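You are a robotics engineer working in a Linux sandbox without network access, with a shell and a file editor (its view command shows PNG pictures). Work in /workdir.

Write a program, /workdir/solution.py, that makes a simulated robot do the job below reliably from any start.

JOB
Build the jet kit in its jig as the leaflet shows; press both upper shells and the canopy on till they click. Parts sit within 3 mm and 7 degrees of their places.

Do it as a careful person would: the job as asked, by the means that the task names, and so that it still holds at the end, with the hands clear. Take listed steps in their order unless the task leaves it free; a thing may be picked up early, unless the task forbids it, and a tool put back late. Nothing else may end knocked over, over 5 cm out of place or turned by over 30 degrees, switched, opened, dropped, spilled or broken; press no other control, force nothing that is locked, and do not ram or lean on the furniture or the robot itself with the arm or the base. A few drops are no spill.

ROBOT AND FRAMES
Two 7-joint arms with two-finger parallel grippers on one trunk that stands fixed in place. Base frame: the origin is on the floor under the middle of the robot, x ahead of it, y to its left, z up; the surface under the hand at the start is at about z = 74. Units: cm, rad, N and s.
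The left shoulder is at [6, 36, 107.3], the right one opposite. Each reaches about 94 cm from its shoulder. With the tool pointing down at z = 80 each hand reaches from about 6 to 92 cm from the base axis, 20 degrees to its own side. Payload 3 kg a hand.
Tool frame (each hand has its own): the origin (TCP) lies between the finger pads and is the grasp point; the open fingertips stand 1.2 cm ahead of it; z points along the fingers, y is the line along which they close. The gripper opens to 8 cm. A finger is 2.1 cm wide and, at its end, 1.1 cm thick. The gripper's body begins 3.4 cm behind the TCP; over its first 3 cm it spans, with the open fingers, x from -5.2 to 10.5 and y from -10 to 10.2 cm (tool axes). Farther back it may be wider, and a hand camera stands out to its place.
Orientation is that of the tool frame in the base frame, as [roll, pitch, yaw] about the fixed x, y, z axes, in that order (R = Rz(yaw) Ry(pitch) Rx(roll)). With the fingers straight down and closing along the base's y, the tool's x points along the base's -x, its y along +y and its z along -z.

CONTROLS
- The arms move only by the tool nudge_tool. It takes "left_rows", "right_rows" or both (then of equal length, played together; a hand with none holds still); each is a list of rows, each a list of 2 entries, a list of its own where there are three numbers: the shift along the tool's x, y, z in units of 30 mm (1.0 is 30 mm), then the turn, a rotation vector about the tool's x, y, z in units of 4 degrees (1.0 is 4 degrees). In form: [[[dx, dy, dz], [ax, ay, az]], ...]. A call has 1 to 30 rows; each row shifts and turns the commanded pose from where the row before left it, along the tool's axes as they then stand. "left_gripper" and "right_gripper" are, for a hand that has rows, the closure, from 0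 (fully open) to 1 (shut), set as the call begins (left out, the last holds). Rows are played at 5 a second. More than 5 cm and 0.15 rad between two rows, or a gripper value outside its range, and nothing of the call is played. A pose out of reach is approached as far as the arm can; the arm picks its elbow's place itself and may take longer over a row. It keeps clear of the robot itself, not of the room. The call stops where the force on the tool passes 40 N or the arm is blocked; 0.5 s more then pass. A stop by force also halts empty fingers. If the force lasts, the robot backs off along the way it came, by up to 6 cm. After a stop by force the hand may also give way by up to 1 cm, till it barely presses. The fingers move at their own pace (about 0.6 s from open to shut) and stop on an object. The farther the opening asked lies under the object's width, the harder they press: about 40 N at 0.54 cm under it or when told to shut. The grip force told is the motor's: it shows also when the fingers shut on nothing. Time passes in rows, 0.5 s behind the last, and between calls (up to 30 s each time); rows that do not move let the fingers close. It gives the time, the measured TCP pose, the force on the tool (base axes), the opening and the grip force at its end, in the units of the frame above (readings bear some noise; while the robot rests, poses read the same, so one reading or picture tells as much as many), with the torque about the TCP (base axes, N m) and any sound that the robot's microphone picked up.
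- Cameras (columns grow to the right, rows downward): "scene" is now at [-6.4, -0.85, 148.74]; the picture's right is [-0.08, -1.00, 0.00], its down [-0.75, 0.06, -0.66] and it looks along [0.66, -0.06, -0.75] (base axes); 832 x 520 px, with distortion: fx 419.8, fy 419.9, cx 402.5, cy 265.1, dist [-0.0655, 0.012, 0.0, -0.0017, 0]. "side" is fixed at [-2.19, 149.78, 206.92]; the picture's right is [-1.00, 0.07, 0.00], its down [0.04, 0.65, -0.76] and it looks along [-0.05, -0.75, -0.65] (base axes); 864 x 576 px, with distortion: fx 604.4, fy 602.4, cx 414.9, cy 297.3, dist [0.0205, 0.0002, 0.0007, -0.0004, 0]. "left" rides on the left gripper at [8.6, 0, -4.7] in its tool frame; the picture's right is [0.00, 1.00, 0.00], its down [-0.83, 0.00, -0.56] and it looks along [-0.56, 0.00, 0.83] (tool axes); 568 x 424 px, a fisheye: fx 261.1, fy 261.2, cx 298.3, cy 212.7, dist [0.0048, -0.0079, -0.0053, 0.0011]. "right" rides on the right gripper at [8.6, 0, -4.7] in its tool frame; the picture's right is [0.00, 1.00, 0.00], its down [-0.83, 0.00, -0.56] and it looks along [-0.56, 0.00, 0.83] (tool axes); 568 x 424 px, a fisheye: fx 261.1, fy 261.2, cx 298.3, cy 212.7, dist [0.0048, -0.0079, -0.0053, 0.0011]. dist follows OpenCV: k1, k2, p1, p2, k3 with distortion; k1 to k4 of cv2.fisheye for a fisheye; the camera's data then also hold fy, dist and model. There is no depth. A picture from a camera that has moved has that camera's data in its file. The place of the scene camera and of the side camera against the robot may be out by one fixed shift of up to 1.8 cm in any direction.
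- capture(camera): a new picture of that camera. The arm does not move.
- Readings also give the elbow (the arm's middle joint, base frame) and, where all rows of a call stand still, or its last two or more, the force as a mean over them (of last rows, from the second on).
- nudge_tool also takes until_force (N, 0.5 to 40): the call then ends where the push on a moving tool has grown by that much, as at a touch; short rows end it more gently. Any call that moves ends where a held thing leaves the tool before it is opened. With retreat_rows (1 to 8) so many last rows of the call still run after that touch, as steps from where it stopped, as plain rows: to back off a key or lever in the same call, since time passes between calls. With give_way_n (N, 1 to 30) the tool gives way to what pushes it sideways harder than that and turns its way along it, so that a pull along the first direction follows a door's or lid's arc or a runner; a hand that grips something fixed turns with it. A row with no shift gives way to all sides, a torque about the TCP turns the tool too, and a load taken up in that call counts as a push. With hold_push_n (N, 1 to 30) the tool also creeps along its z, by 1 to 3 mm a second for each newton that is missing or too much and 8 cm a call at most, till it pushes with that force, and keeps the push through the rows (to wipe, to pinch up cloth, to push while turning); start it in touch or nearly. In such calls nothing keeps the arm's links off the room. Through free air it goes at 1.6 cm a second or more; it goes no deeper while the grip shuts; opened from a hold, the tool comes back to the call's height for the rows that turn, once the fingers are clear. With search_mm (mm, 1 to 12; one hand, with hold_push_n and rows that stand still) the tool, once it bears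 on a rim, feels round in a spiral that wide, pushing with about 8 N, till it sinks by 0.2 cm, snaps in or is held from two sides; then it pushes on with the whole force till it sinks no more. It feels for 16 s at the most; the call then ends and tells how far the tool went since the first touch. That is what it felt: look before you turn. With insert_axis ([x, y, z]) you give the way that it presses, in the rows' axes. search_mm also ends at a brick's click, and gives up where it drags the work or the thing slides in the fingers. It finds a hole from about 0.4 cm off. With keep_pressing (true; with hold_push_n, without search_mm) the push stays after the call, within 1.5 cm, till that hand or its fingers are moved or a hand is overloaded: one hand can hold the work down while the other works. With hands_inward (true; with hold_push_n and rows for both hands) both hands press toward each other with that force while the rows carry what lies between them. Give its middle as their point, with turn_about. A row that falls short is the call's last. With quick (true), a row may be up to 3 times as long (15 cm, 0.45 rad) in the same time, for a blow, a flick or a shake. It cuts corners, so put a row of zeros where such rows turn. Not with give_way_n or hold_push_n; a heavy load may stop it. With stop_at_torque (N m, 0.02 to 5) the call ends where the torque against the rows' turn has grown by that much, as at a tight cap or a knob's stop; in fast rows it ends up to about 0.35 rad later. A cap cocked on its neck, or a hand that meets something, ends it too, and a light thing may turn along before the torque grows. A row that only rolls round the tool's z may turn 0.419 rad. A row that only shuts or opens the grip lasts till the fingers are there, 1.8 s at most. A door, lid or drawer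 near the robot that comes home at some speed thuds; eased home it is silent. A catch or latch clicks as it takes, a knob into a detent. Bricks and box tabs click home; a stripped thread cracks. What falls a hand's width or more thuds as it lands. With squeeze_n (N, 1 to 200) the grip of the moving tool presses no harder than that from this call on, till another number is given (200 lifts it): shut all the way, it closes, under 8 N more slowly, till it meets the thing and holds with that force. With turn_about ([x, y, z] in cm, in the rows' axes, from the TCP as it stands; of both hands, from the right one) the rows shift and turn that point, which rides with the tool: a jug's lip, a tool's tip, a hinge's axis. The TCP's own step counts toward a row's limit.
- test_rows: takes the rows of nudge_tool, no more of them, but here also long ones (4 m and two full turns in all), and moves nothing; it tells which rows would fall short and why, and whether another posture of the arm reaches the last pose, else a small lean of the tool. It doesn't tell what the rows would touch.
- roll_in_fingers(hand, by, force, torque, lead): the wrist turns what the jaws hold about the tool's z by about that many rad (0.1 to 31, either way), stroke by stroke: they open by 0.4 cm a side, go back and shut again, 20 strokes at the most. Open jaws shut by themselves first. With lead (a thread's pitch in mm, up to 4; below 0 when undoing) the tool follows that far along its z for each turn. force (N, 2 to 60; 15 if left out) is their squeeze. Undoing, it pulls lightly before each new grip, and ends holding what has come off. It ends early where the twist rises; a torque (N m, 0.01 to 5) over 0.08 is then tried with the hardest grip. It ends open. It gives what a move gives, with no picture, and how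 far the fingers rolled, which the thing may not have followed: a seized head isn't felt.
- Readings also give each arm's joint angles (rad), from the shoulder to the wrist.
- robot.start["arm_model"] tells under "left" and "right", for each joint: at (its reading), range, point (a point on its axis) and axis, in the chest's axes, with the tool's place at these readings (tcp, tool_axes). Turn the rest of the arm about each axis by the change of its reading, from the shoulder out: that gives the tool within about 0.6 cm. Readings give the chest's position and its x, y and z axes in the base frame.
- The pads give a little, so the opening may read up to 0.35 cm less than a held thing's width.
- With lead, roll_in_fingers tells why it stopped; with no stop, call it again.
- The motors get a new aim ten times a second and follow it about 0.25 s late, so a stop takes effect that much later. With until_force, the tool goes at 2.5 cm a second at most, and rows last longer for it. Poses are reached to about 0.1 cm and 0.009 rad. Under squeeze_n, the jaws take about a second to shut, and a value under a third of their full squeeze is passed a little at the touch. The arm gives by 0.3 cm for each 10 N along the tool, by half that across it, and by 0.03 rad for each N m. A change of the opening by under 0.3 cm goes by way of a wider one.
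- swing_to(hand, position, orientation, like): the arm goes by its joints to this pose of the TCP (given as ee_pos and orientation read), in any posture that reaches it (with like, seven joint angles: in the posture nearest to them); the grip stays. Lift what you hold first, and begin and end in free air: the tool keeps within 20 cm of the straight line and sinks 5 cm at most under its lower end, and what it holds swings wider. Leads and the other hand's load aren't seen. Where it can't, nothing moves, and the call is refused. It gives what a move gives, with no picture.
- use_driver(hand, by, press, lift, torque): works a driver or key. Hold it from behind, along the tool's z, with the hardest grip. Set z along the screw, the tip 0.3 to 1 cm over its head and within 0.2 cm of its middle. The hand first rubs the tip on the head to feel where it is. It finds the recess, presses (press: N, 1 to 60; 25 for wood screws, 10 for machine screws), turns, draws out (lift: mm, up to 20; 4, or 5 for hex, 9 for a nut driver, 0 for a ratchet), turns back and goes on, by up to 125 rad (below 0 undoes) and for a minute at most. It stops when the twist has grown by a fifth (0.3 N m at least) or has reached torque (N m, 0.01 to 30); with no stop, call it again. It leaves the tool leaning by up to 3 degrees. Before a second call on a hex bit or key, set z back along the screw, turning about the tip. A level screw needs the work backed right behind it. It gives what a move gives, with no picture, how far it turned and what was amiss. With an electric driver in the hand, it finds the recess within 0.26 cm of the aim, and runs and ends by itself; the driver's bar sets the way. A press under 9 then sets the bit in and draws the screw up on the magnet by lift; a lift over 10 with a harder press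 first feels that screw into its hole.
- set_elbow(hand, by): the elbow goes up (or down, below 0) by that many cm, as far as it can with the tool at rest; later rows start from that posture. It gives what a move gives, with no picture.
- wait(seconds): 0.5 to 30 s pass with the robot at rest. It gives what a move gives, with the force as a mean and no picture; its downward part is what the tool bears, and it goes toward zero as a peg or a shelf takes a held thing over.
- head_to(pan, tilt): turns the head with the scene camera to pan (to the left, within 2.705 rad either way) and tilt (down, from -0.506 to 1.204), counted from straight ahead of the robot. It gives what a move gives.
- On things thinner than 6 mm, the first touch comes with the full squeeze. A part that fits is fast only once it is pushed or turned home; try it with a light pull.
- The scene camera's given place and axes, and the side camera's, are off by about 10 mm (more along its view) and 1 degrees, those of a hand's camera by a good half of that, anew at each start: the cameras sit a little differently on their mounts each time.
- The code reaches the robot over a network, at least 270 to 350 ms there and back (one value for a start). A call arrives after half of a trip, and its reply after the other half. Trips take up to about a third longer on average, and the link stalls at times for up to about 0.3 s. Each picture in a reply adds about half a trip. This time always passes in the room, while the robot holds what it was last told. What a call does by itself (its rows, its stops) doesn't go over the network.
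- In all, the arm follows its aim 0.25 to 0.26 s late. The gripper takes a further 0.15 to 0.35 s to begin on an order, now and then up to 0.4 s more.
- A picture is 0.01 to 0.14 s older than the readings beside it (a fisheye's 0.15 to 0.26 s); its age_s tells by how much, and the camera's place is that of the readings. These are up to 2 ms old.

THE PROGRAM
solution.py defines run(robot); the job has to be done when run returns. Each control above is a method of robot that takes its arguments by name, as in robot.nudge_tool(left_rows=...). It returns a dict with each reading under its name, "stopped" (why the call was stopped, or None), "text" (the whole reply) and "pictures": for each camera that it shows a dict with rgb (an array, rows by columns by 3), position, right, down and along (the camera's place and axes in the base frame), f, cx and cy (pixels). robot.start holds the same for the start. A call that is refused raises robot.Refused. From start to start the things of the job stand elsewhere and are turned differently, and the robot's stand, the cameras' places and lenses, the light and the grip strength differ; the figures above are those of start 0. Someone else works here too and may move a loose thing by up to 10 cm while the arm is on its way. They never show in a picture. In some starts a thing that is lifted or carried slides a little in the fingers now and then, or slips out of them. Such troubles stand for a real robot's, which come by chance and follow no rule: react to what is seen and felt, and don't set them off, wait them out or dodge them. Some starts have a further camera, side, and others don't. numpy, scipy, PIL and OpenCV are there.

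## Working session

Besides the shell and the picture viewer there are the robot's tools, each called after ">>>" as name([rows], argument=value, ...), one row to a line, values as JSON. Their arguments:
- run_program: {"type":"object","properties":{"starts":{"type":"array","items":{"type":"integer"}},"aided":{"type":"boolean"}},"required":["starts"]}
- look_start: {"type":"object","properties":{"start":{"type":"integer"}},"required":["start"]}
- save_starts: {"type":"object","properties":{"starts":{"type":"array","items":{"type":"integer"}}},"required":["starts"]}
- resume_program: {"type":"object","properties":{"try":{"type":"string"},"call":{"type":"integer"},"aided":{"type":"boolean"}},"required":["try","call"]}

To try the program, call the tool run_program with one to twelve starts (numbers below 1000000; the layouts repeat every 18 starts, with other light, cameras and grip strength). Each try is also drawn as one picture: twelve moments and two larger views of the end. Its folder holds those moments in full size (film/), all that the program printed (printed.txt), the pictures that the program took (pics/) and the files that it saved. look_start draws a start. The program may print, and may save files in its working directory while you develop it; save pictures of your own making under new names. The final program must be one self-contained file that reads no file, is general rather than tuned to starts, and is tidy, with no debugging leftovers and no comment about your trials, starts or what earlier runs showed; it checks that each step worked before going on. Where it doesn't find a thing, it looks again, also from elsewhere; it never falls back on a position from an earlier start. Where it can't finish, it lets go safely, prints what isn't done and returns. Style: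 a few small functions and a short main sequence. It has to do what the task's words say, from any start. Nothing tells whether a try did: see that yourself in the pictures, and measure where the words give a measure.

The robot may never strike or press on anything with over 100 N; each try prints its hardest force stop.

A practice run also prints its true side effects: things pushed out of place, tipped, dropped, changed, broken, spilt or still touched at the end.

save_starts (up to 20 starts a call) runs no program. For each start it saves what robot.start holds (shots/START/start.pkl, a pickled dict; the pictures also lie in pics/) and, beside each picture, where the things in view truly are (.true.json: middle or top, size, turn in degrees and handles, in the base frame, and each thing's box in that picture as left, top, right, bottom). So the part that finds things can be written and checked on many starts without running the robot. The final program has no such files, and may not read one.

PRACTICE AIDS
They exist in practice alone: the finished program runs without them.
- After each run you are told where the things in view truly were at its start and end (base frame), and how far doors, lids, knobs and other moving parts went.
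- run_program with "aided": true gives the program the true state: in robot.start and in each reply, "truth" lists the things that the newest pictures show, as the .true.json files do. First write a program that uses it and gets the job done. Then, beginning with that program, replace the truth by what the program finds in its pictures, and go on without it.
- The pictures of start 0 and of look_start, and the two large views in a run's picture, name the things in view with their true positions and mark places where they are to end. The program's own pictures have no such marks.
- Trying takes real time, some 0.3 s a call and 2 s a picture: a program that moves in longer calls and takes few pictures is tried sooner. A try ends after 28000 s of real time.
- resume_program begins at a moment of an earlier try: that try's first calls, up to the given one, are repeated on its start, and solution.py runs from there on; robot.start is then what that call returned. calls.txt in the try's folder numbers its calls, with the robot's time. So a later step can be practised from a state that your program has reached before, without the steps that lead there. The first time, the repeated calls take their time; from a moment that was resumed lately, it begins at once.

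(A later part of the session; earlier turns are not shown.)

```bash
cd /workdir; cat src/e_fit.py src/f_find.py dev/lab.py dev/v.py
```

```text
# ---------------------------------------------------------------- matching shapes to pictures

NOTHING = np.zeros((0, 3, 3))


def edges_beside(picture, points, along, reach):
    """Across each edge point: pixels per cm of shift, and the offsets and strengths of the picture's edges."""
    pixels = picture.project(points[:, None] + np.vstack([np.zeros(3), .05 * np.eye(3)]))
    slope = (pixels[:, 1:] - pixels[:, :1]) / .05
    tangent = unit(np.einsum("ni,nij->nj", along, slope))
    normal, steps = tangent[:, ::-1] * (-1, 1), np.arange(-reach - 1, reach + 1.1, .5)
    line = pixels[:, :1] + normal[:, None] * steps[:, None]
    profile = sum(picture.sample(picture.plain, line + k * tangent[:, None]).astype(np.float32) for k in (-1, 0, 1)) / 3
    change = norm(profile[:, 2:] - profile[:, :-2], axis=2) / (profile.mean((1, 2))[:, None] + 25)
    before, at, after = change[:, :-2], change[:, 1:-1], change[:, 2:]
    peak = (at >= before) & (at > after)
    offsets = steps[2:-2] + peak * .25 * (before - after) / np.minimum(before - 2 * at + after, -1e-9)
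    return dot(slope, normal[:, None]), offsets, peak * at ** 2 / (at ** 2 + .12 ** 2)


def refine(shape, guess, pictures, spread, axes=np.eye(3), reaches=(7, 4, 2), others=NOTHING):
    """Move a shape till its edges lie on those in the pictures; gives the pose and the share of edges found.

    spread says how far the guess may be out along (cm) and about (degrees) the given axes.
    """
    where, total, support = guess, np.zeros(6), 0
    stiffness = np.diag(4 / np.r_[spread[:3], np.radians(spread[3:])] ** 2)
    for reach in reaches:
        pivot, parts = pose(moved(where, shape.centre), axes), []
        for picture in pictures:
            points, along, weight = shape.visible_edges(where, picture, others)
            if len(points):
                points = moved(where, points)
                slope, offsets, strength = edges_beside(picture, points, along @ where[:3, :3].T, reach)
                parts.append((np.c_[slope @ axes, np.cross(points - pivot[:3, 3], slope) @ axes], offsets, strength, weight))
        if not parts:
            return guess, 0
        slope, offsets, strength, weight = map(np.concatenate, zip(*parts))
        step = np.zeros(6)
        for blur in np.geomspace(.45 * reach, .7, 8):
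            pull = strength * np.exp(-.5 * ((offsets - (slope @ step)[:, None]) / blur) ** 2)
            found = pull.sum(1)
            weighted = slope.T * weight / (found + .15)
            step = np.linalg.solve(weighted * found @ slope + stiffness, weighted @ dot(pull, offsets) - stiffness @ total)
        where, total = pivot @ twist(step) @ inv(pivot) @ where, total + step
        support = np.average(np.minimum(found, 1), weights=weight)
    return where, support


class Imprint:
    """The edges of a held part just as one picture shows them; it serves as the part's shape in later pictures."""

    def __init__(self, shape, where, picture):
        self.seen, self.support = refine(shape, where, [picture], (.08, .04, .04, 1, 1, 1), picture.tool[:3, :3], (4, 2))
        points, along, _ = shape.visible_edges(self.seen, picture, NOTHING)
        points, along = moved(self.seen, points), along @ self.seen[:3, :3].T
        slope, offsets, strength = edges_beside(picture, points, along, 2)
        best = np.arange(len(points)), (strength * np.exp(-offsets ** 2 / 12)).argmax(1)
        points, plain = points + slope * (offsets[best] / dot(slope, slope))[:, None], strength[best] > .25
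        self.centre, self.edges, self.along = shape.centre, moved(inv(where), points[plain]), along[plain] @ where[:3, :3]

    def visible_edges(self, *_):
        return self.edges, self.along, np.ones(len(self.edges))


# ---------------------------------------------------------------- finding parts

CELL = .25
TALLEST_TEMPLATE = 4.5


@cache
def rests(kind):
    """The ways a part can lie on a level surface, upright first."""
    shape = SHAPES[kind]
    hull, found = ConvexHull(shape.corners), [pose((0, 0, -shape.corners[:, 2].min()))]
    for face in hull.equations[np.argsort(-hull.equations[:, 3])]:
        axes = Rotation.align_vectors([-UP], [face[:3]])[0].as_matrix()
        points, centre = shape.corners @ axes.T, axes @ shape.centre
        feet = points[points[:, 2] < points[:, 2].min() + .08]
        margin = -(ConvexHull(feet[:, :2], qhull_options="QJ").equations @ np.r_[centre[:2], 1]).max()
        alike = [rest[2, :3] @ same[:3, :3] @ axes[2] > .97 for rest in found for same in symmetries(kind)]
        if margin > .2 * (centre[2] - feet[0, 2]) and not any(alike) and (kind not in ROUND or abs(axes[2, 0]) > .9):
            found.append(pose((0, 0, -points[:, 2].min()), axes))
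    return found + [pose((0, 0, shape.corners[:, 2].max()), turn(x=180))] * (kind == "canopy")


def leanings(shape, rest, both_ways):
    """Poses in which a part leans out of a rest about one of its axes, or also about both."""
    steps = np.minimum(20, np.degrees(2.6 / np.ptp(moved(rest, shape.corners), axis=0)[1::-1]))
    angles = itertools.product(*(step * np.arange(-(28 // step), 28 // step + 1) for step in steps))
    poses = [pose(axes=turn(x, y)) @ rest for x, y in angles if (x or y) and (both_ways or not x * y)]
    return [shifted(where, -UP * moved(where, shape.corners)[:, 2].min()) for where in poses]


def spread_out(items, count):
    return items[np.linspace(0, len(items) - 1, min(count, len(items))).astype(int)]


@cache
def templates(kind, tumbled):
    """Templates of a part in its rests and, second, leaning: out of the upright rest or, if it has tumbled, out of any."""
    shape = SHAPES[kind]
    leaning = [where for rest in rests(kind)[:None if tumbled else 1] for where in leanings(shape, rest, tumbled)]
    return [[template(shape, where) for where in poses] for poses in (rests(kind), leaning)]


def template(shape, rest):
    """What shows of a resting part from above (skin and paints, edges and ways, the ground around), and its underside."""
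    rest, span = shifted(rest, -moved(rest, shape.centre) * (1, 1, 0)), np.arange(-12, 12, .2)
    eye, cloud = moved(inv(rest), (0, 0, 40)), moved(rest, shape.cloud)
    skin = np.flatnonzero(~hidden(shape.skin, eye, shape.triangles) & (np.abs(shape.normals @ rest[2, :3]) > .3))
    edges = np.flatnonzero(~hidden(shape.edges, eye, shape.triangles) & (np.abs(shape.along @ rest[2, :3]) < .7)
                           & (shape.outline(eye) | shape.sharp))
    skin, edges, around = spread_out(skin, 50), spread_out(edges, 60), lattice(span, span, [0]).reshape(-1, 3)
    distance = KDTree(cloud * (1, 1, 0)).query(around, distance_upper_bound=1)[0]
    along, cloud = shape.along[edges] @ rest[:3, :3].T, cloud[cloud[:, 2].argsort()]
    underside = cloud[np.unique((2.5 * cloud[:, :2] / shape.radius).round(), axis=0, return_index=True)[1]]
    return (moved(rest, shape.skin[skin]), shape.paints[skin], moved(rest, shape.edges[edges]),
            np.degrees(np.arctan2(along[:, 1], along[:, 0])), around[spread_out(np.flatnonzero(np.abs(distance - .7) < .1), 30)],
            underside, rest)


class Sweep:
    """What a set of pictures shows on levels over a patch of the bench: paints, ways of edges and bare ground.

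    A part may lie on the ground or, in a sweep with some rise, up to so high on other things.
    """

    def __init__(self, pictures, mat, corners, margin=11, rise=0):
        corners = np.clip(corners, *TABLE_CORNERS)
        self.xs, self.ys = (np.arange(low - margin, high + margin, CELL) for low, high in corners.T)
        self.pictures, self.mat, self.spots, self.rise = pictures, mat, lattice(self.xs, self.ys, [0])[:, :, 0], rise
        self.levels, self.inside = np.arange(-MAT_THICKNESS, rise + TALLEST_TEMPLATE + .1, .5), within(corners, self.spots)
        total = np.zeros((len(self.levels), len(self.xs), len(self.ys), len(PAINTS) + 3), np.float32)
        for picture in pictures:
            self.add(total, picture)
        total /= total[..., -1:] + .01
        *paints, cosine, sine, _ = np.moveaxis(total, -1, 0)
        ways = [np.float16(np.cos(angle) * cosine + np.sin(angle) * sine) for angle in np.arange(8) * np.pi / 4]
        self.volume = np.stack([np.maximum(*paints[:2]), *paints[1:], *ways], out=np.empty((len(PAINTS) + 8, *sine.shape), np.float16))
        self.edginess = cv2.blur(np.hypot(cosine, sine)[2:7].mean(0), (7, 7)) * self.inside

    def add(self, total, picture):
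        eye = moved(inv(self.mat), picture.eye)
        near = tuple(slice(*np.searchsorted(axis, (at - 1.2 * eye[2], at + 1.2 * eye[2])))
                     for axis, at in zip((self.xs, self.ys), eye))
        spots, smooth = self.spots[near], cv2.GaussianBlur(picture.plain, (0, 0), 1).astype(np.float32)
        if min(spots.shape[:2]) < 3:
            return
        weight = np.float32(1 + (norm(spots[..., :2] - eye[:2], axis=-1) / eye[2]) ** 2) ** -4
        odds = odds_table()[picture.tones(self.mat)]
        for level, z in zip(total, self.levels):
            pixels = picture.project(moved(self.mat, spots + z * UP))
            view = picture.sample(smooth, pixels)
            across, along = np.gradient(view, axis=(0, 1)) / (view.mean(2, keepdims=True) + 25)
            edge = np.dstack([dot(along, along) - dot(across, across), -2 * dot(across, along)])
            edge /= np.hypot(edge[..., :1], edge[..., 1:]) + .08 ** 2
            layers = np.dstack([picture.sample(odds, pixels) / np.float32(255), edge, np.ones_like(weight)])
            level[near] += layers * (weight * picture.shows(pixels))[..., None]

    def cells(self, offsets):
        return (offsets[:, :2] / CELL).round().astype(int) @ (len(self.ys), 1)

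    def relief(self, points):
        """The height over each spot of the ground or of the highest of some points."""
        heights = np.float32(np.where(within(MAT_CORNERS, self.spots), 0, -MAT_THICKNESS))
        points = points[within(self.spots[[0, -1], [0, -1], :2], points)]
        np.maximum.at(heights.ravel(), self.cells(points - self.spots[0, 0]), points[:, 2] - .2)
        return cv2.morphologyEx(heights, cv2.MORPH_CLOSE, np.ones((3, 3))).ravel()

    def likely_spots(self, shape, taken):
        """Spots where the middle of a shape may be: away from taken points or, in a sweep with some rise, close to them."""
        clearance = KDTree(taken * (1, 1, 0)).query(self.spots, distance_upper_bound=shape.radius)[0]
        if self.rise:
            return self.spots[self.inside & (clearance < shape.radius)]
        paints = self.volume[np.bincount(shape.paints).argmax(), 1:7].mean(0, np.float32)
        promise = cv2.dilate(cv2.blur(paints, (5, 5)) + .2, np.ones((7, 7))) * np.minimum(self.edginess, .2) * (clearance > .8)
        return self.spots.reshape(-1, 3)[np.argsort(-promise.ravel())[:min(7000, np.count_nonzero(promise > 0))]]

    def matches(self, pattern, spots, relief, yaws):
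        """The best spots for a template that is let down onto a relief, at each yaw, with their scores."""
        skin, paints, edges, ways, around, underside, rest = pattern
        points, flat, cells = np.vstack([skin, around, edges]), self.volume.ravel(), self.cells(spots - self.spots[0, 0])[:, None]
        weights = np.float32(np.concatenate([np.full(len(p), w / len(p)) for p, w in ((skin, 1.5), (around, .8), (edges, 2))]))
        levels = (2 * np.clip(points[:, 2], 0, TALLEST_TEMPLATE)).round().astype(int)
        for yaw in yaws if len(spots) else ():
            bases = (relief[cells + self.cells(underside @ turn(z=yaw).T)] - np.float32(underside[:, 2])).max(1)
            bases = np.clip((2 * bases).round() / 2, -MAT_THICKNESS, self.rise)
            starts = cells + np.searchsorted(self.levels, bases)[:, None] * len(relief)
            channels = np.r_[paints, 0 * around[:, 0], len(PAINTS) + ((ways + yaw) / 22.5).round() % 8].astype(int)
            offsets = (channels * len(self.levels) + levels) * len(relief) + self.cells(points @ turn(z=yaw).T)
            some = np.argsort(-flat[starts + offsets[::5]] @ weights[::5])[:300]
            scores = flat[starts[some] + offsets] @ weights
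            for _ in range(3):
                best = some[scores.argmax()]
                yield scores.max(), pose(spots[best] + bases[best] * UP, turn(z=yaw)) @ rest
                scores[norm(spots[some] - spots[best], axis=1) < 2.5] = -9

    def proposals(self, kind, taken):
        """For the few best sites, the best upright and other poses (in the mat's frame) of a part."""
        shape, found, sites = SHAPES[kind], [], []
        spots, yaws = self.likely_spots(shape, taken), np.arange(0, 360, 360 / (int(14 * shape.radius) + 6))
        uneven = within(MAT_CORNERS, spots, -shape.radius) & ~within(MAT_CORNERS, spots, 1) | (self.rise > 0)
        relief = self.relief(taken if self.rise else taken[:0])
        for patterns, allowed in zip(templates(kind, self.rise > 0), (spots, spots[uneven])):
            found += [match for pattern in patterns for match in self.matches(pattern, allowed, relief, yaws)]
        for _, where in sorted(found, key=lambda entry: -entry[0])[:20000]:
            centre = moved(where, shape.centre)
            site = next((site for site in sites if norm((site[0] - centre)[:2]) < 2.5), None)
            if site is None and len(sites) < 5:
                sites.append(site := (centre, [], []))
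            like = site and site[1 + (where[2, 2] > .9999)]
            if site and len(like) < 4 and all(apart(kind, where, other) > .2 * shape.radius + .5 for other in like):
                like.append(where)
        return [poses for _, *poses in sites]


def apart(kind, first, second):
    """How far the corners of a part lie apart, at most, between two poses."""
    corners = spread_out(SHAPES[kind].corners, 16)
    return min(norm(moved(first @ same, corners) - moved(second, corners), axis=1).max() for same in symmetries(kind))


def likeness(shape, where, pictures, mat, others=NOTHING):
    """How well the colours in the pictures agree with the paints of a shape."""
    chosen, agreed, total = spread_out(np.arange(len(shape.skin)), 400), 0, 1e-6
    for picture in pictures:
        seen = chosen[shape.in_sight(shape.skin[chosen], where, picture, others)]
        if len(seen):
            points = moved(where, shape.skin[seen])
            facing = np.abs(dot(unit(points - picture.eye), shape.normals[seen] @ where[:3, :3].T))
            columns, rows = picture.project(points).round().astype(int).T
            odds = odds_table()[picture.tones(mat)[rows, columns], shape.paints[seen]]
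            agreed, total = agreed + facing @ odds / 255, total + facing.sum()
    return agreed / total


@dataclass
class Match:
    where: np.ndarray
    quality: float


NO_MATCH = Match(np.eye(4), 0)


def nearest(pictures, point, count=4):
    showing = [picture for picture in pictures if picture.shows(picture.project(point[None]))[0]]
    return sorted(showing, key=lambda picture: norm(picture.eye - point))[:count]


def matched(kind, guess, pictures, mat, spread=(.5, .5, .4, 8, 8, 8), others=NOTHING):
    shape = SHAPES[kind]
    pictures = nearest(pictures, moved(guess, shape.centre))
    where, support = refine(shape, guess, pictures, spread, others=others)
    upright = where[2, 2] > .8 or kind in ROUND
    return Match(where, support * likeness(shape, where, pictures, mat, others) * (1 if upright else .85))


def best_of(matches):
    return max(matches, key=lambda match: match.quality, default=NO_MATCH)


def exposure(shape, where, pictures, others):
    """The share of a shape's outside that other things leave in sight."""
    points = spread_out(shape.skin, 150)
    free, seen = (sum(shape.in_sight(points, where, picture, triangles).sum() for picture in pictures)
                  for triangles in (NOTHING, others))
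    return seen / max(free, 1)


def search(kind, sweep, taken, hiders):
    """The best match for a part in the pictures of a sweep; hiders gives the triangles of other things near a point."""
    def tried(guess):
        centre = moved(sweep.mat @ guess, SHAPES[kind].centre)
        pictures, others = nearest(sweep.pictures, centre), hiders(centre)
        match = matched(kind, sweep.mat @ guess, pictures, sweep.mat, others=others)
        return Match(match.where, match.quality * min(1, exposure(SHAPES[kind], match.where, pictures, others) / .7) ** 2)
    sites = [(best_of(tried(poses[0]) for poses in site if poses), site) for site in sweep.proposals(kind, taken)]
    return best_of(match for first, site in sorted(sites, key=lambda entry: -entry[0].quality)[:2]
                   for match in [first, *(tried(guess) for poses in site for guess in poses[1:])])
import sys,glob,pickle,time,json,os
sys.path.insert(0,'/workdir/dev')
for _f in sorted(glob.glob('/workdir/src/[a-y]_*.py')): exec(compile(open(_f).read(),_f,'exec'))
def note(*a): pass
from geo import show,grid,ruler,bright
np.set_printoptions(precision=2,suppress=True,linewidth=170)
def obj(cls,d):
    o=cls.__new__(cls); o.__dict__.update(d); return o
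def load(run):
    d=pickle.load(open(glob.glob(f'/workdir/runs/{run}*/log.pkl')[0],'rb')); d['arms']=A={a['side']:obj(Arm,a) for a in d['arms']}
    d['pics']=[obj(Picture,dict(p,arm=A[p['arm']])) for p in d['pics']]; d['scene']=obj(Picture,d['scene']); return d
def mosaic(pics,mat,x0,x1,y0,y1,res,z=0,pw=12):
    xs,ys=np.arange(x0,x1,1/res),np.arange(y0,y1,1/res); acc=0;W=1e-30
    for p in pics:
        v,s=p.plan_view(mat,xs,ys,z); e=moved(inv(mat),p.eye); w=s*(1+((xs[:,None]-e[0])**2+(ys-e[1])**2)/e[2]**2)**-pw
        acc=acc+v*w[...,None]; W=W+w
    return np.ascontiguousarray((acc/W[...,None]).astype(np.uint8).transpose(1,0,2)[::-1])
NAME={'nose ballast':'ballast','cockpit tub':'tub','ejection seat':'seat','air intake':'intake','spar carrier':'spar','tailplane':'tailplane'}
def crop(p,c,w,res,T=None,shape=None,others=None,gamma=.75):
    c=np.array(c,float); d=unit(c-p.eye); ex=unit(np.cross(p.camera[:3,1],d)); ey=np.cross(d,ex); F=pose(c,np.c_[ey,ex,-d]); g=(np.arange(int(w*res))+.5)/res-w/2
    im=np.ascontiguousarray(bright(cv2.remap(p.rgb,p.project(moved(F,lattice(g,g,[0])[:,:,0])),None,cv2.INTER_CUBIC),gamma))
    if T is not None:
        X=moved(T,shape.visible_edges(T,p,NOTHING if others is None else others)[0])-p.eye; Y=X*(norm(c-p.eye)/(X@d))[:,None]
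        for u,v in zip((Y@ex+w/2)*res-.5,(Y@ey+w/2)*res-.5):
            if 0<=u<len(im)-1 and 0<=v<len(im)-1: im[int(v):int(v)+2,int(u):int(u)+2]=(255,0,255)
    return im
def rpy(T): return Rotation.from_matrix(T[:3,:3]).as_euler('xyz',degrees=True)
def true_pose(t):
    s=SHAPES[NAME[t['name']]]; R=turn(z=t['yaw']); return pose(np.array(t['centre'])-R@((s.corners.min(0)+s.corners.max(0))/2),R)
def groups(d):
    G={}
    for p in d['pics']:
        if p.tag!='s': G.setdefault(id(p.tag),(p.tag,[]))[1].append(p)
    return list(G.values())
RUNS=(18,19,21,22,24,25,27,28,31,35)
def old(p):
    C=p.camera; return dict(rgb=p.rgb,position=C[:3,3],right=C[:3,0],down=C[:3,1],along=C[:3,2],f=p.focal[0],fy=p.focal[1],cx=p.centre[0],cy=p.centre[1],dist=p.dist,model='fisheye',gap=p.gap)
def multifit(build,par,inst,dof=(0,1,5),its=2,step=.15):
    """inst: [(T,pics)]; joint fit of the dimensions over all instances"""
    import mesh as M
    names=list(par); par=dict(par); inst=[[T,[old(p) for p in P]] for T,P in inst]; dof=list(dof); k=len(dof)
    for R in (4,3,2,2)[-its-1:]:
        me=M.Mesh(build(**par),step); dP=[me.pts(np.vstack([v for v,f in build(**{**par,n:par[n]+.01})]))-me.P for n in names]; rows=[]
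        for j,(T,L) in enumerate(inst):
            for p in L:
                i,sil=me.visible(moved(inv(T),p['position'])); X=moved(T,me.P[i]); ok=M.free(p,M.proj(p,X)); i=i[ok];X=X[ok]
                if len(i)<3: continue
                uv,n,g,d,G,sc=M.profiles(p,X,me.T[i]@T[:3,:3].T,R); gl=g@T[:3,:3]; J=np.zeros((len(i),len(names)+k*len(inst)))
                J[:,:len(names)]=np.stack([(gl*q[i]).sum(1)*100 for q in dP],1); J[:,len(names)+k*j:][:,:k]=np.c_[gl,np.cross(me.P[i],gl)][:,dof]
                rows.append((J,*M.peaks(G,d),np.minimum(sc*me.len[i]/3,1)))
        J,D,S,w=map(np.concatenate,zip(*rows)); x,H,sup=M.solve(J,D,S,w,np.eye(J.shape[1])*100,np.geomspace(R*.45,.6,8))
        for n,v in zip(names,x): par[n]+=v
        for j,it in enumerate(inst): e=np.zeros(6); e[dof]=x[len(names)+k*j:][:k]; it[0]=it[0]@twist(e)
    sd=np.sqrt(np.diag(inv(H+np.eye(len(H))))); print(len(inst),'sup %.2f'%sup,', '.join(f'{n}={par[n]:.2f}'+('?' if s>.015 else '') for n,s in zip(names,sd)))
    return par,[T for T,_ in inst]
LAID=[('engine',(11.17,-11,1.0)),('engine',(20.97,-11,1.0)),('nozzle',(27.84,-12.47,1.1)),('nozzle',(33.64,-12.47,1.1)),('fin',(41.28,-8.15,0)),('fin',(41.28,-12.95,0)),('starboard wing',(39.83,.5,1.74)),('port wing',(29.83,13,1.74)),('nose cone',(-15.5,-13.03,1.72)),('hull',(0,0,0))]
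def exact(d):
    m=d['mat']; return pose((round((m[0,3]-.5)/5)*5+.5,round(m[1,3]/5)*5,75),turn(z=-90))
def nearby(P,c,r=19): return [p for p in P if norm((p.eye-c)[:2])<r and p.shows(p.project(np.array([c])))[0]]
def hull_pose(d):
    P=[p for p in d['pics'] if p.tag=='s']; return exact(d)
def laid_cloud(): return np.vstack([moved(pose(a),SHAPES[k].cloud) for k,a in LAID]+[SHAPES['fixtures'].cloud])
def best_views(P,c,n=4):
    Q=[p for p in P if p.shows(p.project(np.array([c])))[0]]; return sorted(Q,key=lambda p:norm(p.eye-c))[:n]
class Fake:
    def __init__(s,n): s.start=pickle.load(open(f'/workdir/shots/{n%18}/start.pkl','rb'))
OFFS={0:(0,0),1:(10,10),2:(-5,-5),3:(-15,5),4:(-10,15),5:(-5,5),6:(0,10),7:(-10,0),8:(0,10),9:(10,0),10:(-20,10),11:(0,0),12:(-10,5),13:(-20,15),14:(10,10),15:(-15,5),16:(0,10),17:(10,0)}
def fake_bench(n,found):
    b=Bench(Fake(n)); dx,dy=OFFS[n%18]; b.mat=b.table=pose((65.5+dx,dy,75),turn(z=-90)); b.fixtures.where=b.hull.where=b.mat
    found=list(found)+[(k,b.mat@pose(a)) for k,A in CRADLES.items() for a in A if k!='hull' and k not in [f[0] for f in found]]
    for k,w in found: next(t for t in b.parts if t.kind==k and t.where is None).where=w
    return b
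def describe(b,p):
    a,g=p.stations()[:2]; f=lambda T:f'{np.degrees(np.arccos(-T[2,2])):.0f}'; cl=None
    return f"{p.arm.side[0]} w{p.grip.width:.1f} c{p.grip.cost:.1f} lean{f(a)}/{f(g)}"
def loadp(f):
    d=pickle.load(open(f,'rb')); s=d['state']; b=Bench.__new__(Bench); b.pulled=False; b.shoved=[]; b.arms=[obj(Arm,dict(dict(mishaps=[]),**a,load=None)) for a in s['arms']]; b.mat,b.table=s['mat'],s['table']
    b.fixtures,b.hull,*b.parts=[Thing(k,w,None if i is None else LEAFLET[i]) for k,w,i in s['things']]
    for k,v in s.get('extra',{}).items(): setattr(b,k,v)
    a=next(a for a in b.arms if a.side==d['side']); a.load=None if d['load'] is None else b.parts[d['load']]
    p=obj(Picture,dict(d['pic'],arm=a)); p.bench=b; p.truth=d.get('truth'); p.n=int(f[-8:-4]); return p
def pics(run,a=0,z=99999): return [loadp(f) for f in sorted(glob.glob(f'/workdir/runs/{run}*/p[0-9]*.pkl')) if a<=int(f[-8:-4])<=z]
def loads(run,i):
    s=pickle.load(open(glob.glob(f'/workdir/runs/{run}*/s{i:02d}.pkl')[0],'rb')); b=Bench.__new__(Bench); b.pulled=False; b.shoved=[]; b.arms=[obj(Arm,dict(dict(mishaps=[]),**a,load=None)) for a in s['arms']]; b.mat,b.table=s['mat'],s['table']
    b.fixtures,b.hull,*b.parts=[Thing(k,w,None if i is None else LEAFLET[i]) for k,w,i in s['things']]
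    for k,v in s.get('extra',{}).items(): setattr(b,k,v)
    return b
exec(open('/workdir/dev/lab.py').read())
r,a,z=sys.argv[1],int(sys.argv[2]),int(sys.argv[3])
fs=[f for f in sorted(glob.glob(f'/workdir/runs/{r}*/p[0-9]*.pkl')) if a<=int(f[-8:-4])<=z]
fs=[fs[i] for i in np.unique(np.linspace(0,len(fs)-1,int(sys.argv[4]) if len(sys.argv)>4 else 6).astype(int))]
ims=[]
for f in fs:
    im=np.ascontiguousarray(bright(pickle.load(open(f,'rb'))['pic']['rgb'][:330,60:540],.8)); cv2.putText(im,f[-8:-4],(5,20),0,.7,(255,255,0),2); ims.append(im)
while len(ims)%3: ims.append(0*ims[0])
show('a',np.vstack([np.hstack(ims[i:i+3]) for i in range(0,len(ims),3)]))
```

```bash
cd /workdir; sed -n '/^487 misfit/,$p' runs/038_start15/notes.txt | cut -c1-200 | head -70; cat src/g_kit.py
```

```text
487 misfit fin [10.64 -0.20 -7.62|-88.2 1.4 -1.4]
487 shove fin True (-0.5 -0.9 0.0) (27.2 -2.5 1.8)
495 shoved True (-0.2 -0.2 -0.6) (-4.1 -2.7 10.2)
502 close fin q0.00
510 wide fin 0 q0.22
516 close fin q0.15
516 wide fin 0 q0.01
516 wide fin 6 q0.22
522 close fin q0.15
522 wide fin 6 q0.22
528 close fin q0.15
568 wide fin 0 q0.03
608 wide fin 0 q0.02
608 FAIL fin the fin is nowhere to be seen
612 !! Stopped, as dev stop. Not fitted: tub, ballast, seat, seat, intake, intake, engine, engine, tailplane, spar, front shell, fin, canopy, nozzle, nozzle, nose cone, starboard wing, port wing.
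612 end rss451 pics198 cpu341 real1195


# ---------------------------------------------------------------- the kit

@dataclass(frozen=True)
class Step:
    """A part's place in the frame of the part that takes it, how far it goes in, and which way."""
    kind: str
    at: tuple
    depth: float
    host: str = "hull"
    way: tuple = (0, 0, -1)
    clicks: bool = False


LEAFLET = [
    Step("tub", (-4.01, 0, 2.62), .35), Step("ballast", (-8.59, 0, 2.62), .36),
    Step("seat", (-1.28, 0, .37), 1.4, "tub"), Step("seat", (1.52, 0, .37), 1.4, "tub"),
    Step("intake", (-1.91, 3.09, 2.62), .27), Step("intake", (-1.91, -3.09, 2.62), .27),
    Step("engine", (11, 1.7, 3.62), .68), Step("engine", (11, -1.7, 3.62), .68),
    Step("tailplane", (16.65, 0, 2.62), .3), Step("spar", (5.39, 0, 2.62), .45),
    Step("front shell", (-4.88, 0, 2.6), 2.4, clicks=True), Step("rear shell", (.42, 0, 2.6), 2.6, clicks=True),
    Step("fin", (15.27, 2.62, 2.75), .86, "rear shell"), Step("fin", (15.27, -2.62, 2.75), .86, "rear shell"),
    Step("canopy", (.87, 0, 2.36), 1.1, "front shell", clicks=True),
    Step("nozzle", (19, 1.7, 3.87), 1.5, way=(-1, 0, 0)), Step("nozzle", (19, -1.7, 3.87), 1.5, way=(-1, 0, 0)),
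    Step("nose cone", (-10.41, 0, 3.4), 1.6, way=(1, 0, 0)),
    Step("starboard wing", (-.24, 4.3, .96), 3.9, "spar", (0, -1, 0)),
    Step("port wing", (-.24, -4.3, .96), 3.9, "spar", (0, 1, 0))]
INSIDE, OUTSIDE = LEAFLET[:10], LEAFLET[10:]

# Where the rests on the mat hold a part, if it lies in one.
CRADLES = {"engine": [(11.17, -11, 1), (20.97, -11, 1)], "nozzle": [(27.84, -12.47, 1.1), (33.64, -12.47, 1.1)],
           "fin": [(41.35, -8.15, 0), (41.35, -12.95, 0)], "nose cone": [(-15.5, -13.03, 1.72)],
           "starboard wing": [(39.75, .5, 1.74)], "port wing": [(29.78, 13, 1.74)]}


@dataclass(frozen=True)
class Pinch:
    """Two opposite faces of a part: their middle, their turn from facing y, and their length and height.

    The fingers go at least least_bite past the faces' top, and keep some spare room from the rest of the part.
    """
    middle: tuple
    facing: tuple
    size: tuple
    cost: float = 0
    least_bite: float = .45
    spare: float = .25

    def axes(self, lean):
        return turn(*self.facing) @ turn(y=lean) @ FINGERS_DOWN


SIDES, ENDS, FLATS = (0, 0, 0), (0, 0, 90), (90, 0, 0)
PINCHES = {
    "tub": [Pinch((0, 0, .8), SIDES, (5, 1.5)), Pinch((0, 0, .9), ENDS, (2.5, 1.3), 1.5)],
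    "ballast": [Pinch((0, 0, .75), SIDES, (1.5, 1.5)), Pinch((0, 0, .75), ENDS, (1.7, 1.5))],
    "seat": [Pinch((.38, 0, 1.9), SIDES, (.6, 1.25), least_bite=.7), Pinch((0, 0, .65), SIDES, (1.3, 1.3), .5),
             Pinch((.34, 0, 2.15), ENDS, (.9, 1.4), 1, .7), Pinch((0, 0, .65), ENDS, (1.3, 1.3), .5)],
    "intake": [Pinch((0, 0, 1.2), SIDES, (3.4, 2.1)), Pinch((0, 0, 2), ENDS, (1.45, .65), 1.5, .8),
               Pinch((0, 0, 1.14), FLATS, (3.4, 1.45), .5)],
    "engine": [Pinch((0, 0, 0), ENDS, (1.1, 1.1), least_bite=.7), Pinch((.6, 0, 0), SIDES, (3, .6), 1.5, .6)],
    "tailplane": [Pinch((0, 0, 1.4), ENDS, (2.3, .85)), Pinch((0, 0, 1.4), SIDES, (2.3, .85), .2),
                  *(Pinch((0, y, .7), ENDS, (1.6, .3), 4, .6) for y in (-3, 3))],
    "spar": [Pinch((0, 0, 1.5), ENDS, (2.8, 1.7)), Pinch((0, 0, 1.8), SIDES, (2.8, 1.1), .2)],
    "front shell": [Pinch((-1, 0, 1.25), SIDES, (4.5, 1.9), least_bite=.8)],
    "rear shell": [Pinch((5.8, 0, 3.4), SIDES, (2.1, 1), least_bite=1, spare=.06)],
    "fin": [Pinch((1, 0, 3.4), SIDES, (2.2, 2.2), least_bite=1), Pinch((0, 0, -.4), ENDS, (.7, .9), 1, .26, .1)],
    "canopy": [Pinch((.3, 0, .7), SIDES, (3, 1.1), least_bite=.7), Pinch((0, 0, .35), ENDS, (2.4, .7), 1)],
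    "nozzle": [Pinch((1.2, 0, 0), SIDES, (.1, .1), least_bite=.42), Pinch((1.3, 0, 0), ENDS, (1.1, 1.1), least_bite=1)],
    "nose cone": [Pinch((-1, 0, 0), (roll, 0, 0), (1.8, .6), least_bite=.85) for roll in (0, -15, 15)],
    **{kind: [Pinch((1.7, side * 4.2, 0), (roll, 0, 90 - side * sweep), (3, .6), cost, bite)
              for sweep, roll, cost, bite in ((19, 0, 0, .75), (12, 0, .3, .75), (19, 0, 3, .55), (19, -3, 3, .65), (19, 3, 3, .65))]
       for kind, side in (("starboard wing", 1), ("port wing", -1))}}
PRESS_POINTS = {"front shell": (-3.8, 0, 2.49), "rear shell": (6.8, 0, 3.85), "canopy": (.3, 0, 1.82)}
THIN = ("fin", "starboard wing", "port wing")
SQUEEZE = 35
FINGERTIP, PAD_HALF_WIDTH, PAD_BACK = 1.25, 1.05, -.6
LEAST_PLAY = .7
SPAR_SOCKET, SPAR_SOCKET_WIDTH = (5.39, 0, DECK + .1 + FINGERTIP), 3.23
HULL_NOSE, HULL_NOSE_WIDTH = (-9.6, 0, 3.9), 3.55


def hand_boxes(closed, opened):
    return np.concatenate([finger_boxes(closed, opened), PALM + [[-.3], [.3]]])


def distance_to(boxes, points, most):
    """How near any of the points comes to any of the boxes, up to a limit."""
    points = points[((points > boxes[:, 0].min(0) - most) & (points < boxes[:, 1].max(0) + most)).all(1)]
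    outside = np.maximum(np.maximum(boxes[:, :1] - points, points - boxes[:, 1:]), 0)
    return np.sqrt(dot(outside, outside).min(initial=most ** 2))


@dataclass(frozen=True, eq=False)
class Grip:
    """A pose of the tool in a part's frame."""
    tool: np.ndarray
    width: float
    cost: float


def pad_places(pinch, axes):
    """Places of the TCP (along the tool's axes) at which the pads cover enough of a pinch's faces, with their costs."""
    face = lattice(np.linspace(-.5, .5, 11), [0], np.linspace(-.5, .5, 9)).reshape(-1, 3) * (pinch.size[0], 0, pinch.size[1])
    face, middle = (face @ turn(*pinch.facing).T + pinch.middle) @ axes, np.array(pinch.middle) @ axes
    reach = min(np.ptp(face[:, 0]) / 2 // .5 * .5, 1.5)
    for bite, aside in itertools.product(pinch.least_bite + np.array([0, .25, .55, .95]), np.arange(-reach, reach + .1, .5)):
        tcp = np.array([middle[0] + aside, middle[1], face[:, 2].min() + bite - FINGERTIP])
        covered = face[under_pads(face - tcp)]
        share = len(covered) / len(face) * np.prod(pinch.size) / min(2, np.prod(pinch.size))
        if share > .3:
            yield tcp, pinch.cost + .6 / min(share, 1.2) + .5 * norm(covered.mean(0) - middle)


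def under_pads(points, margin=0.0):
    return (np.abs(points[:, 0]) < PAD_HALF_WIDTH + margin) & (points[:, 2] > PAD_BACK) & (points[:, 2] < FINGERTIP + margin)


@cache
def grips(kind, pinch, lean):
    """The ways to take a pinch with a leaning tool in which only the pads touch the part; a list for each camera side."""
    points, axes = np.vstack([SHAPES[kind].skin, SHAPES[kind].edges]), pinch.axes(lean)
    points = points[norm(points - pinch.middle, axis=1) < 12]
    across = (points - pinch.middle) @ turn(*pinch.facing)
    widest = np.ptp(across[(np.abs(across[:, ::2]) < np.array(pinch.size) / 2 + .1).all(1), 1]) + .2
    found = {0: [], 180: []}
    for tcp, cost in sorted(pad_places(pinch, axes), key=lambda entry: entry[1]):
        local = points @ axes - tcp
        touched = local[under_pads(local, .1), 1]
        if len(touched) < 4:
            continue
        width, off = np.ptp(touched), (0, (touched.min() + touched.max()) / 2, 0)
        boxes = hand_boxes(width + LEAST_PLAY, width + LEAST_PLAY)
        for flip in found if width < min(widest, FULL_OPENING - LEAST_PLAY) else ():
            if distance_to(boxes, (local - off) @ turn(z=flip), .3) > pinch.spare:
                found[flip].append(Grip(pose(axes @ (tcp + off), axes @ turn(z=flip)), width, cost))
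    return [family for family in found.values() if family]
```

```bash
cd /workdir; python3 dev/v.py 038_start15 481 503 6
```

```text
(no output)
```

View /workdir/v/a.png

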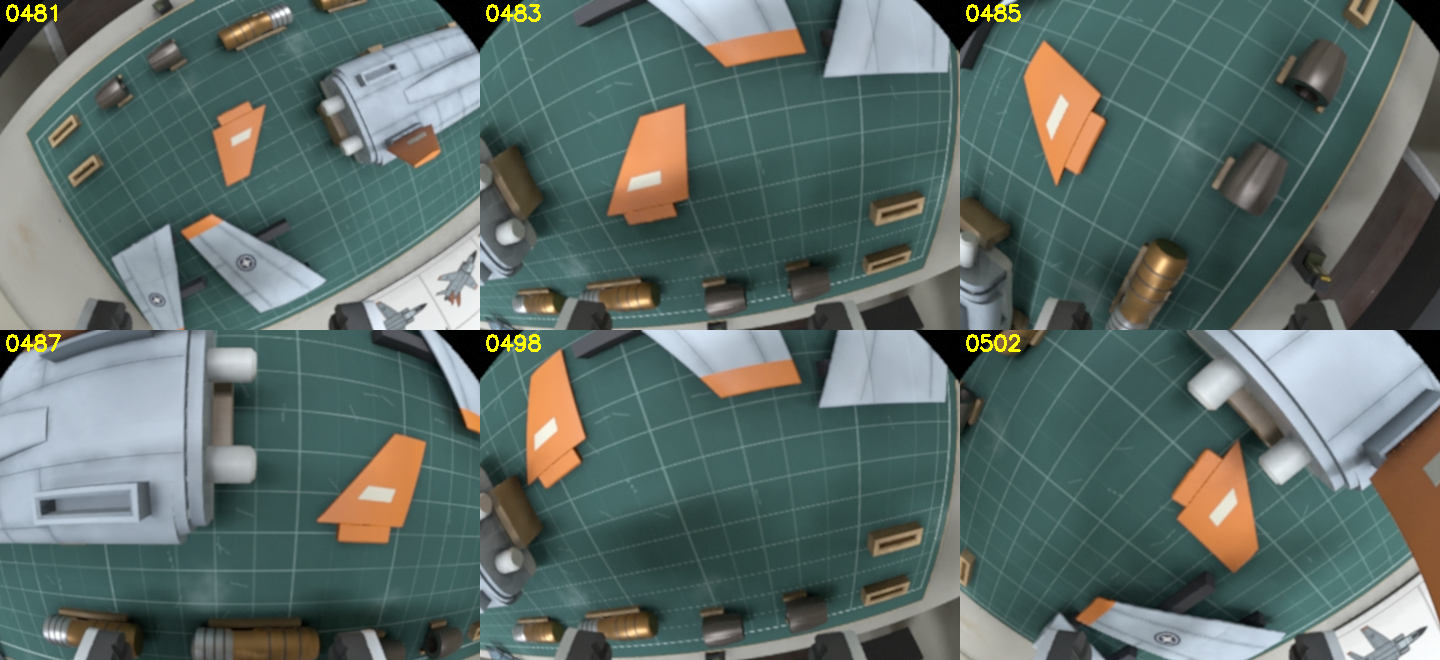

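```bash
cd /workdir; cat src/c_pic.py | sed -n 1,140p; grep -n "fin" src/b_shapes.py
```

```text
# ---------------------------------------------------------------- pictures

MAT_CORNERS = np.array([(-37.0, -17.0), (47.0, 17.0)])
MAT_THICKNESS = 1.0
TABLE_CORNERS = np.array([(-61.0, -20.8), (70.5, 40.0)])
GRID_CROSSING = np.array([1.0, .99])
GRID_PITCH = np.array([1.9905, 1.978])
GRID_HEIGHT = 0.045
FINGER = np.array([((-1.05, inner, back), (1.05, outer, front)) for front, back, inner, outer in
                   ((1.25, .3, 0, 1.12), (.3, -.6, 0, 1.4), (-.6, -1.4, .05, 1.9), (-1.4, -3.4, .7, 2.7))])
TONE_LOW, TONE_STEP, TONE_COUNT = np.array([2.5, -.8, -.95]), np.array([.1, .015, .015]), (36, 100, 94)


def given_camera(shot):
    axes = np.column_stack([shot["right"], shot["down"], shot["along"]])
    return pose(shot["position"], Rotation.from_matrix(axes).as_matrix())


class Picture:
    """A picture and the camera that took it; a hand camera sits where its arm's calibration says."""

    tone_rows = None

    def __init__(self, shot, arm=None):
        self.rgb, self.arm, self.given = shot["rgb"], arm, given_camera(shot)
        self.focal, self.centre = np.array([shot["f"], shot.get("fy", shot["f"])]), np.array([shot["cx"], shot["cy"]])
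        self.dist, self.fisheye = np.array(shot.get("dist", [0] * 5), float), shot.get("model") == "fisheye"
        if arm:
            self.tool, self.gap = self.given @ inv(arm.given_mount), arm.gap

    @property
    def camera(self):
        return self.tool @ self.arm.mount if self.arm else self.given

    @property
    def eye(self):
        return self.camera[:3, 3]

    def project(self, points):
        local, k = moved(inv(self.camera), points), self.dist
        across = np.hypot(local[..., 0], local[..., 1]) + 1e-9
        angle = np.arctan2(across, local[..., 2])
        if self.fisheye:
            radius = angle * np.polyval([k[3], k[2], k[1], k[0], 1], angle ** 2)
        else:
            radius = np.tan(np.minimum(angle, 1.0))
            radius = radius * np.polyval([k[4], k[1], k[0], 1], radius ** 2)
        return (self.centre + self.focal * local[..., :2] * (radius / across)[..., None]).astype(np.float32)

    def sample(self, image, pixels):
        flat = pixels.reshape(len(pixels), -1, 2).astype(np.float32)
        return cv2.remap(image, flat, None, cv2.INTER_LINEAR).reshape(pixels.shape[:-1] + image.shape[2:])

    def plan_view(self, frame, xs, ys, z=0.0):
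        """The picture as it lies on a level of a frame, indexed by x and y, and where it shows that level."""
        points = moved(frame, lattice(xs, ys, [z])[:, :, 0])
        pixels = self.project(points)
        return self.sample(self.rgb, pixels).astype(np.float32), self.shows(pixels)

    def shows(self, pixels):
        return self.sample(self.open_view, pixels) == 255

    @cached_property
    def open_view(self):
        """The pixels that show the room rather than the gripper or the rim of the lens."""
        mask = np.full(self.rgb.shape[:2], 255, np.uint8)
        if self.arm:
            mask[norm(lattice(*map(np.arange, mask.shape)) - self.centre[::-1], axis=-1) > self.focal[0]] = 0
            palm = self.project(moved(self.tool, [(2.2, y, -3.3) for y in np.linspace(-10, 10, 11)]))
            cv2.fillPoly(mask, [np.int32([(0, palm[0, 1]), *palm, (999, palm[-1, 1]), (999, 999), (0, 999)])], 0)
            for pixels in self.project(moved(self.tool, box_corners(finger_boxes(self.gap, self.gap)) * (.8, 1, 1))):
                cv2.fillConvexPoly(mask, cv2.convexHull(pixels.round().astype(np.int32)), 0)
        return cv2.erode(mask, np.ones((5, 5), np.uint8), borderValue=0)

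    @cached_property
    def plain(self):
        """The picture with the mat's thin grid lines taken out."""
        opened = cv2.morphologyEx(self.rgb, cv2.MORPH_OPEN, cv2.getStructuringElement(cv2.MORPH_ELLIPSE, (5, 5)))
        on_mat = cv2.erode(is_mat(opened).astype(np.uint8), np.ones((3, 3), np.uint8))
        return np.where(on_mat[..., None] > 0, opened, self.rgb)

    def tones(self, mat):
        """Each pixel's row in the table of tones, under the standard light."""
        if self.tone_rows is None:
            red, green, blue = np.moveaxis(np.log(cv2.blur(self.plain, (2, 2)) + np.float32(2)) + lighting(self, mat), -1, 0)
            steps = (np.dstack([(red + green + blue) / 3, red - green, blue - green]) - TONE_LOW) / TONE_STEP
            self.tone_rows = np.ravel_multi_index(steps.round().astype(int).T, TONE_COUNT, mode="clip").T.astype(np.int32)
        return self.tone_rows


@cache
def odds_table():
    """For each tone and paint, from 0 to 255: how much better that paint explains it than bare ground or chance."""
    seen = np.float32(TONE_LOW + TONE_STEP * lattice(*map(np.arange, TONE_COUNT)).reshape(-1, 3))
    density = np.column_stack([(1 + (((seen - tone[:3]) / tone[3:]) ** 2).sum(1) / 5) ** -4 / tone[3:].prod()
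                               for tone in np.float32(list(TONES.values()))])
    rivals = np.column_stack([density[:, 2:].max(1)] * 2 + [density[:, :2].max(1)] * (len(PAINTS) - 2))
    return np.uint8(255 * density / (density + rivals / 3 + 8))


def within(corners, points, margin=0.0):
    return ((points[..., :2] > corners[0] + margin) & (points[..., :2] < corners[1] - margin)).all(-1)


def lighting(picture, mat):
    """What to add to a picture's log colours so that mat and table look as they do under a standard light."""
    eye, span = moved(inv(mat), picture.eye), np.arange(-25, 25, .7)
    spots = lattice(eye[0] + span, eye[1] + span)
    view, shown = picture.plan_view(mat, eye[0] + span, eye[1] + span, -.3)
    on_mat = shown & within(MAT_CORNERS, spots, 1) & is_mat(view)
    on_table = shown & within(TABLE_CORNERS, spots, 1) & ~within(MAT_CORNERS, spots, -1) & (spots[..., 1] < 19)
    ratios = np.vstack([(57, 88, 78) / (view[on_mat] + 2), (170, 160, 144) / (view[on_table] + 2)])
    return np.median(np.log(ratios), axis=0) if len(ratios) > 20 else np.zeros(3)


def box_corners(boxes):
    """The corners of boxes that are given by their lowest and highest ones."""
    return boxes[:, list(itertools.product((0, 1), repeat=3)), (0, 1, 2)]


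def finger_boxes(closed, opened):
    """All that the fingers sweep between two openings, as boxes in the tool's frame."""
    one = FINGER + np.array([(0, closed / 2, 0), (0, opened / 2, 0)])
    return np.concatenate([one, np.sort(one * (1, -1, 1), axis=1)])


def is_mat(rgb):
    red, green, blue = np.moveaxis(rgb.astype(np.float32), -1, 0)
    return (green > 1.2 * red + 3) & (green > .9 * blue) & (blue > 1.05 * red)


def mat_outline(pictures, guess, cell):
    """The frame of the mat, from the green in a plan view about a guessed frame."""
    xs, ys = np.arange(-75, 85, cell), np.arange(-55, 55, cell)
    green, seen = np.zeros((2, len(xs), len(ys)), np.float32)
    for picture in pictures:
        view, shown = picture.plan_view(guess, xs, ys)
        green += is_mat(cv2.blur(view, (3, 3))) & shown
247:def fin_bodies():
278:    "fin": Shape(fin_bodies()), "canopy": Shape(canopy_bodies()), "nozzle": Shape(nozzle_bodies(), .15),
```

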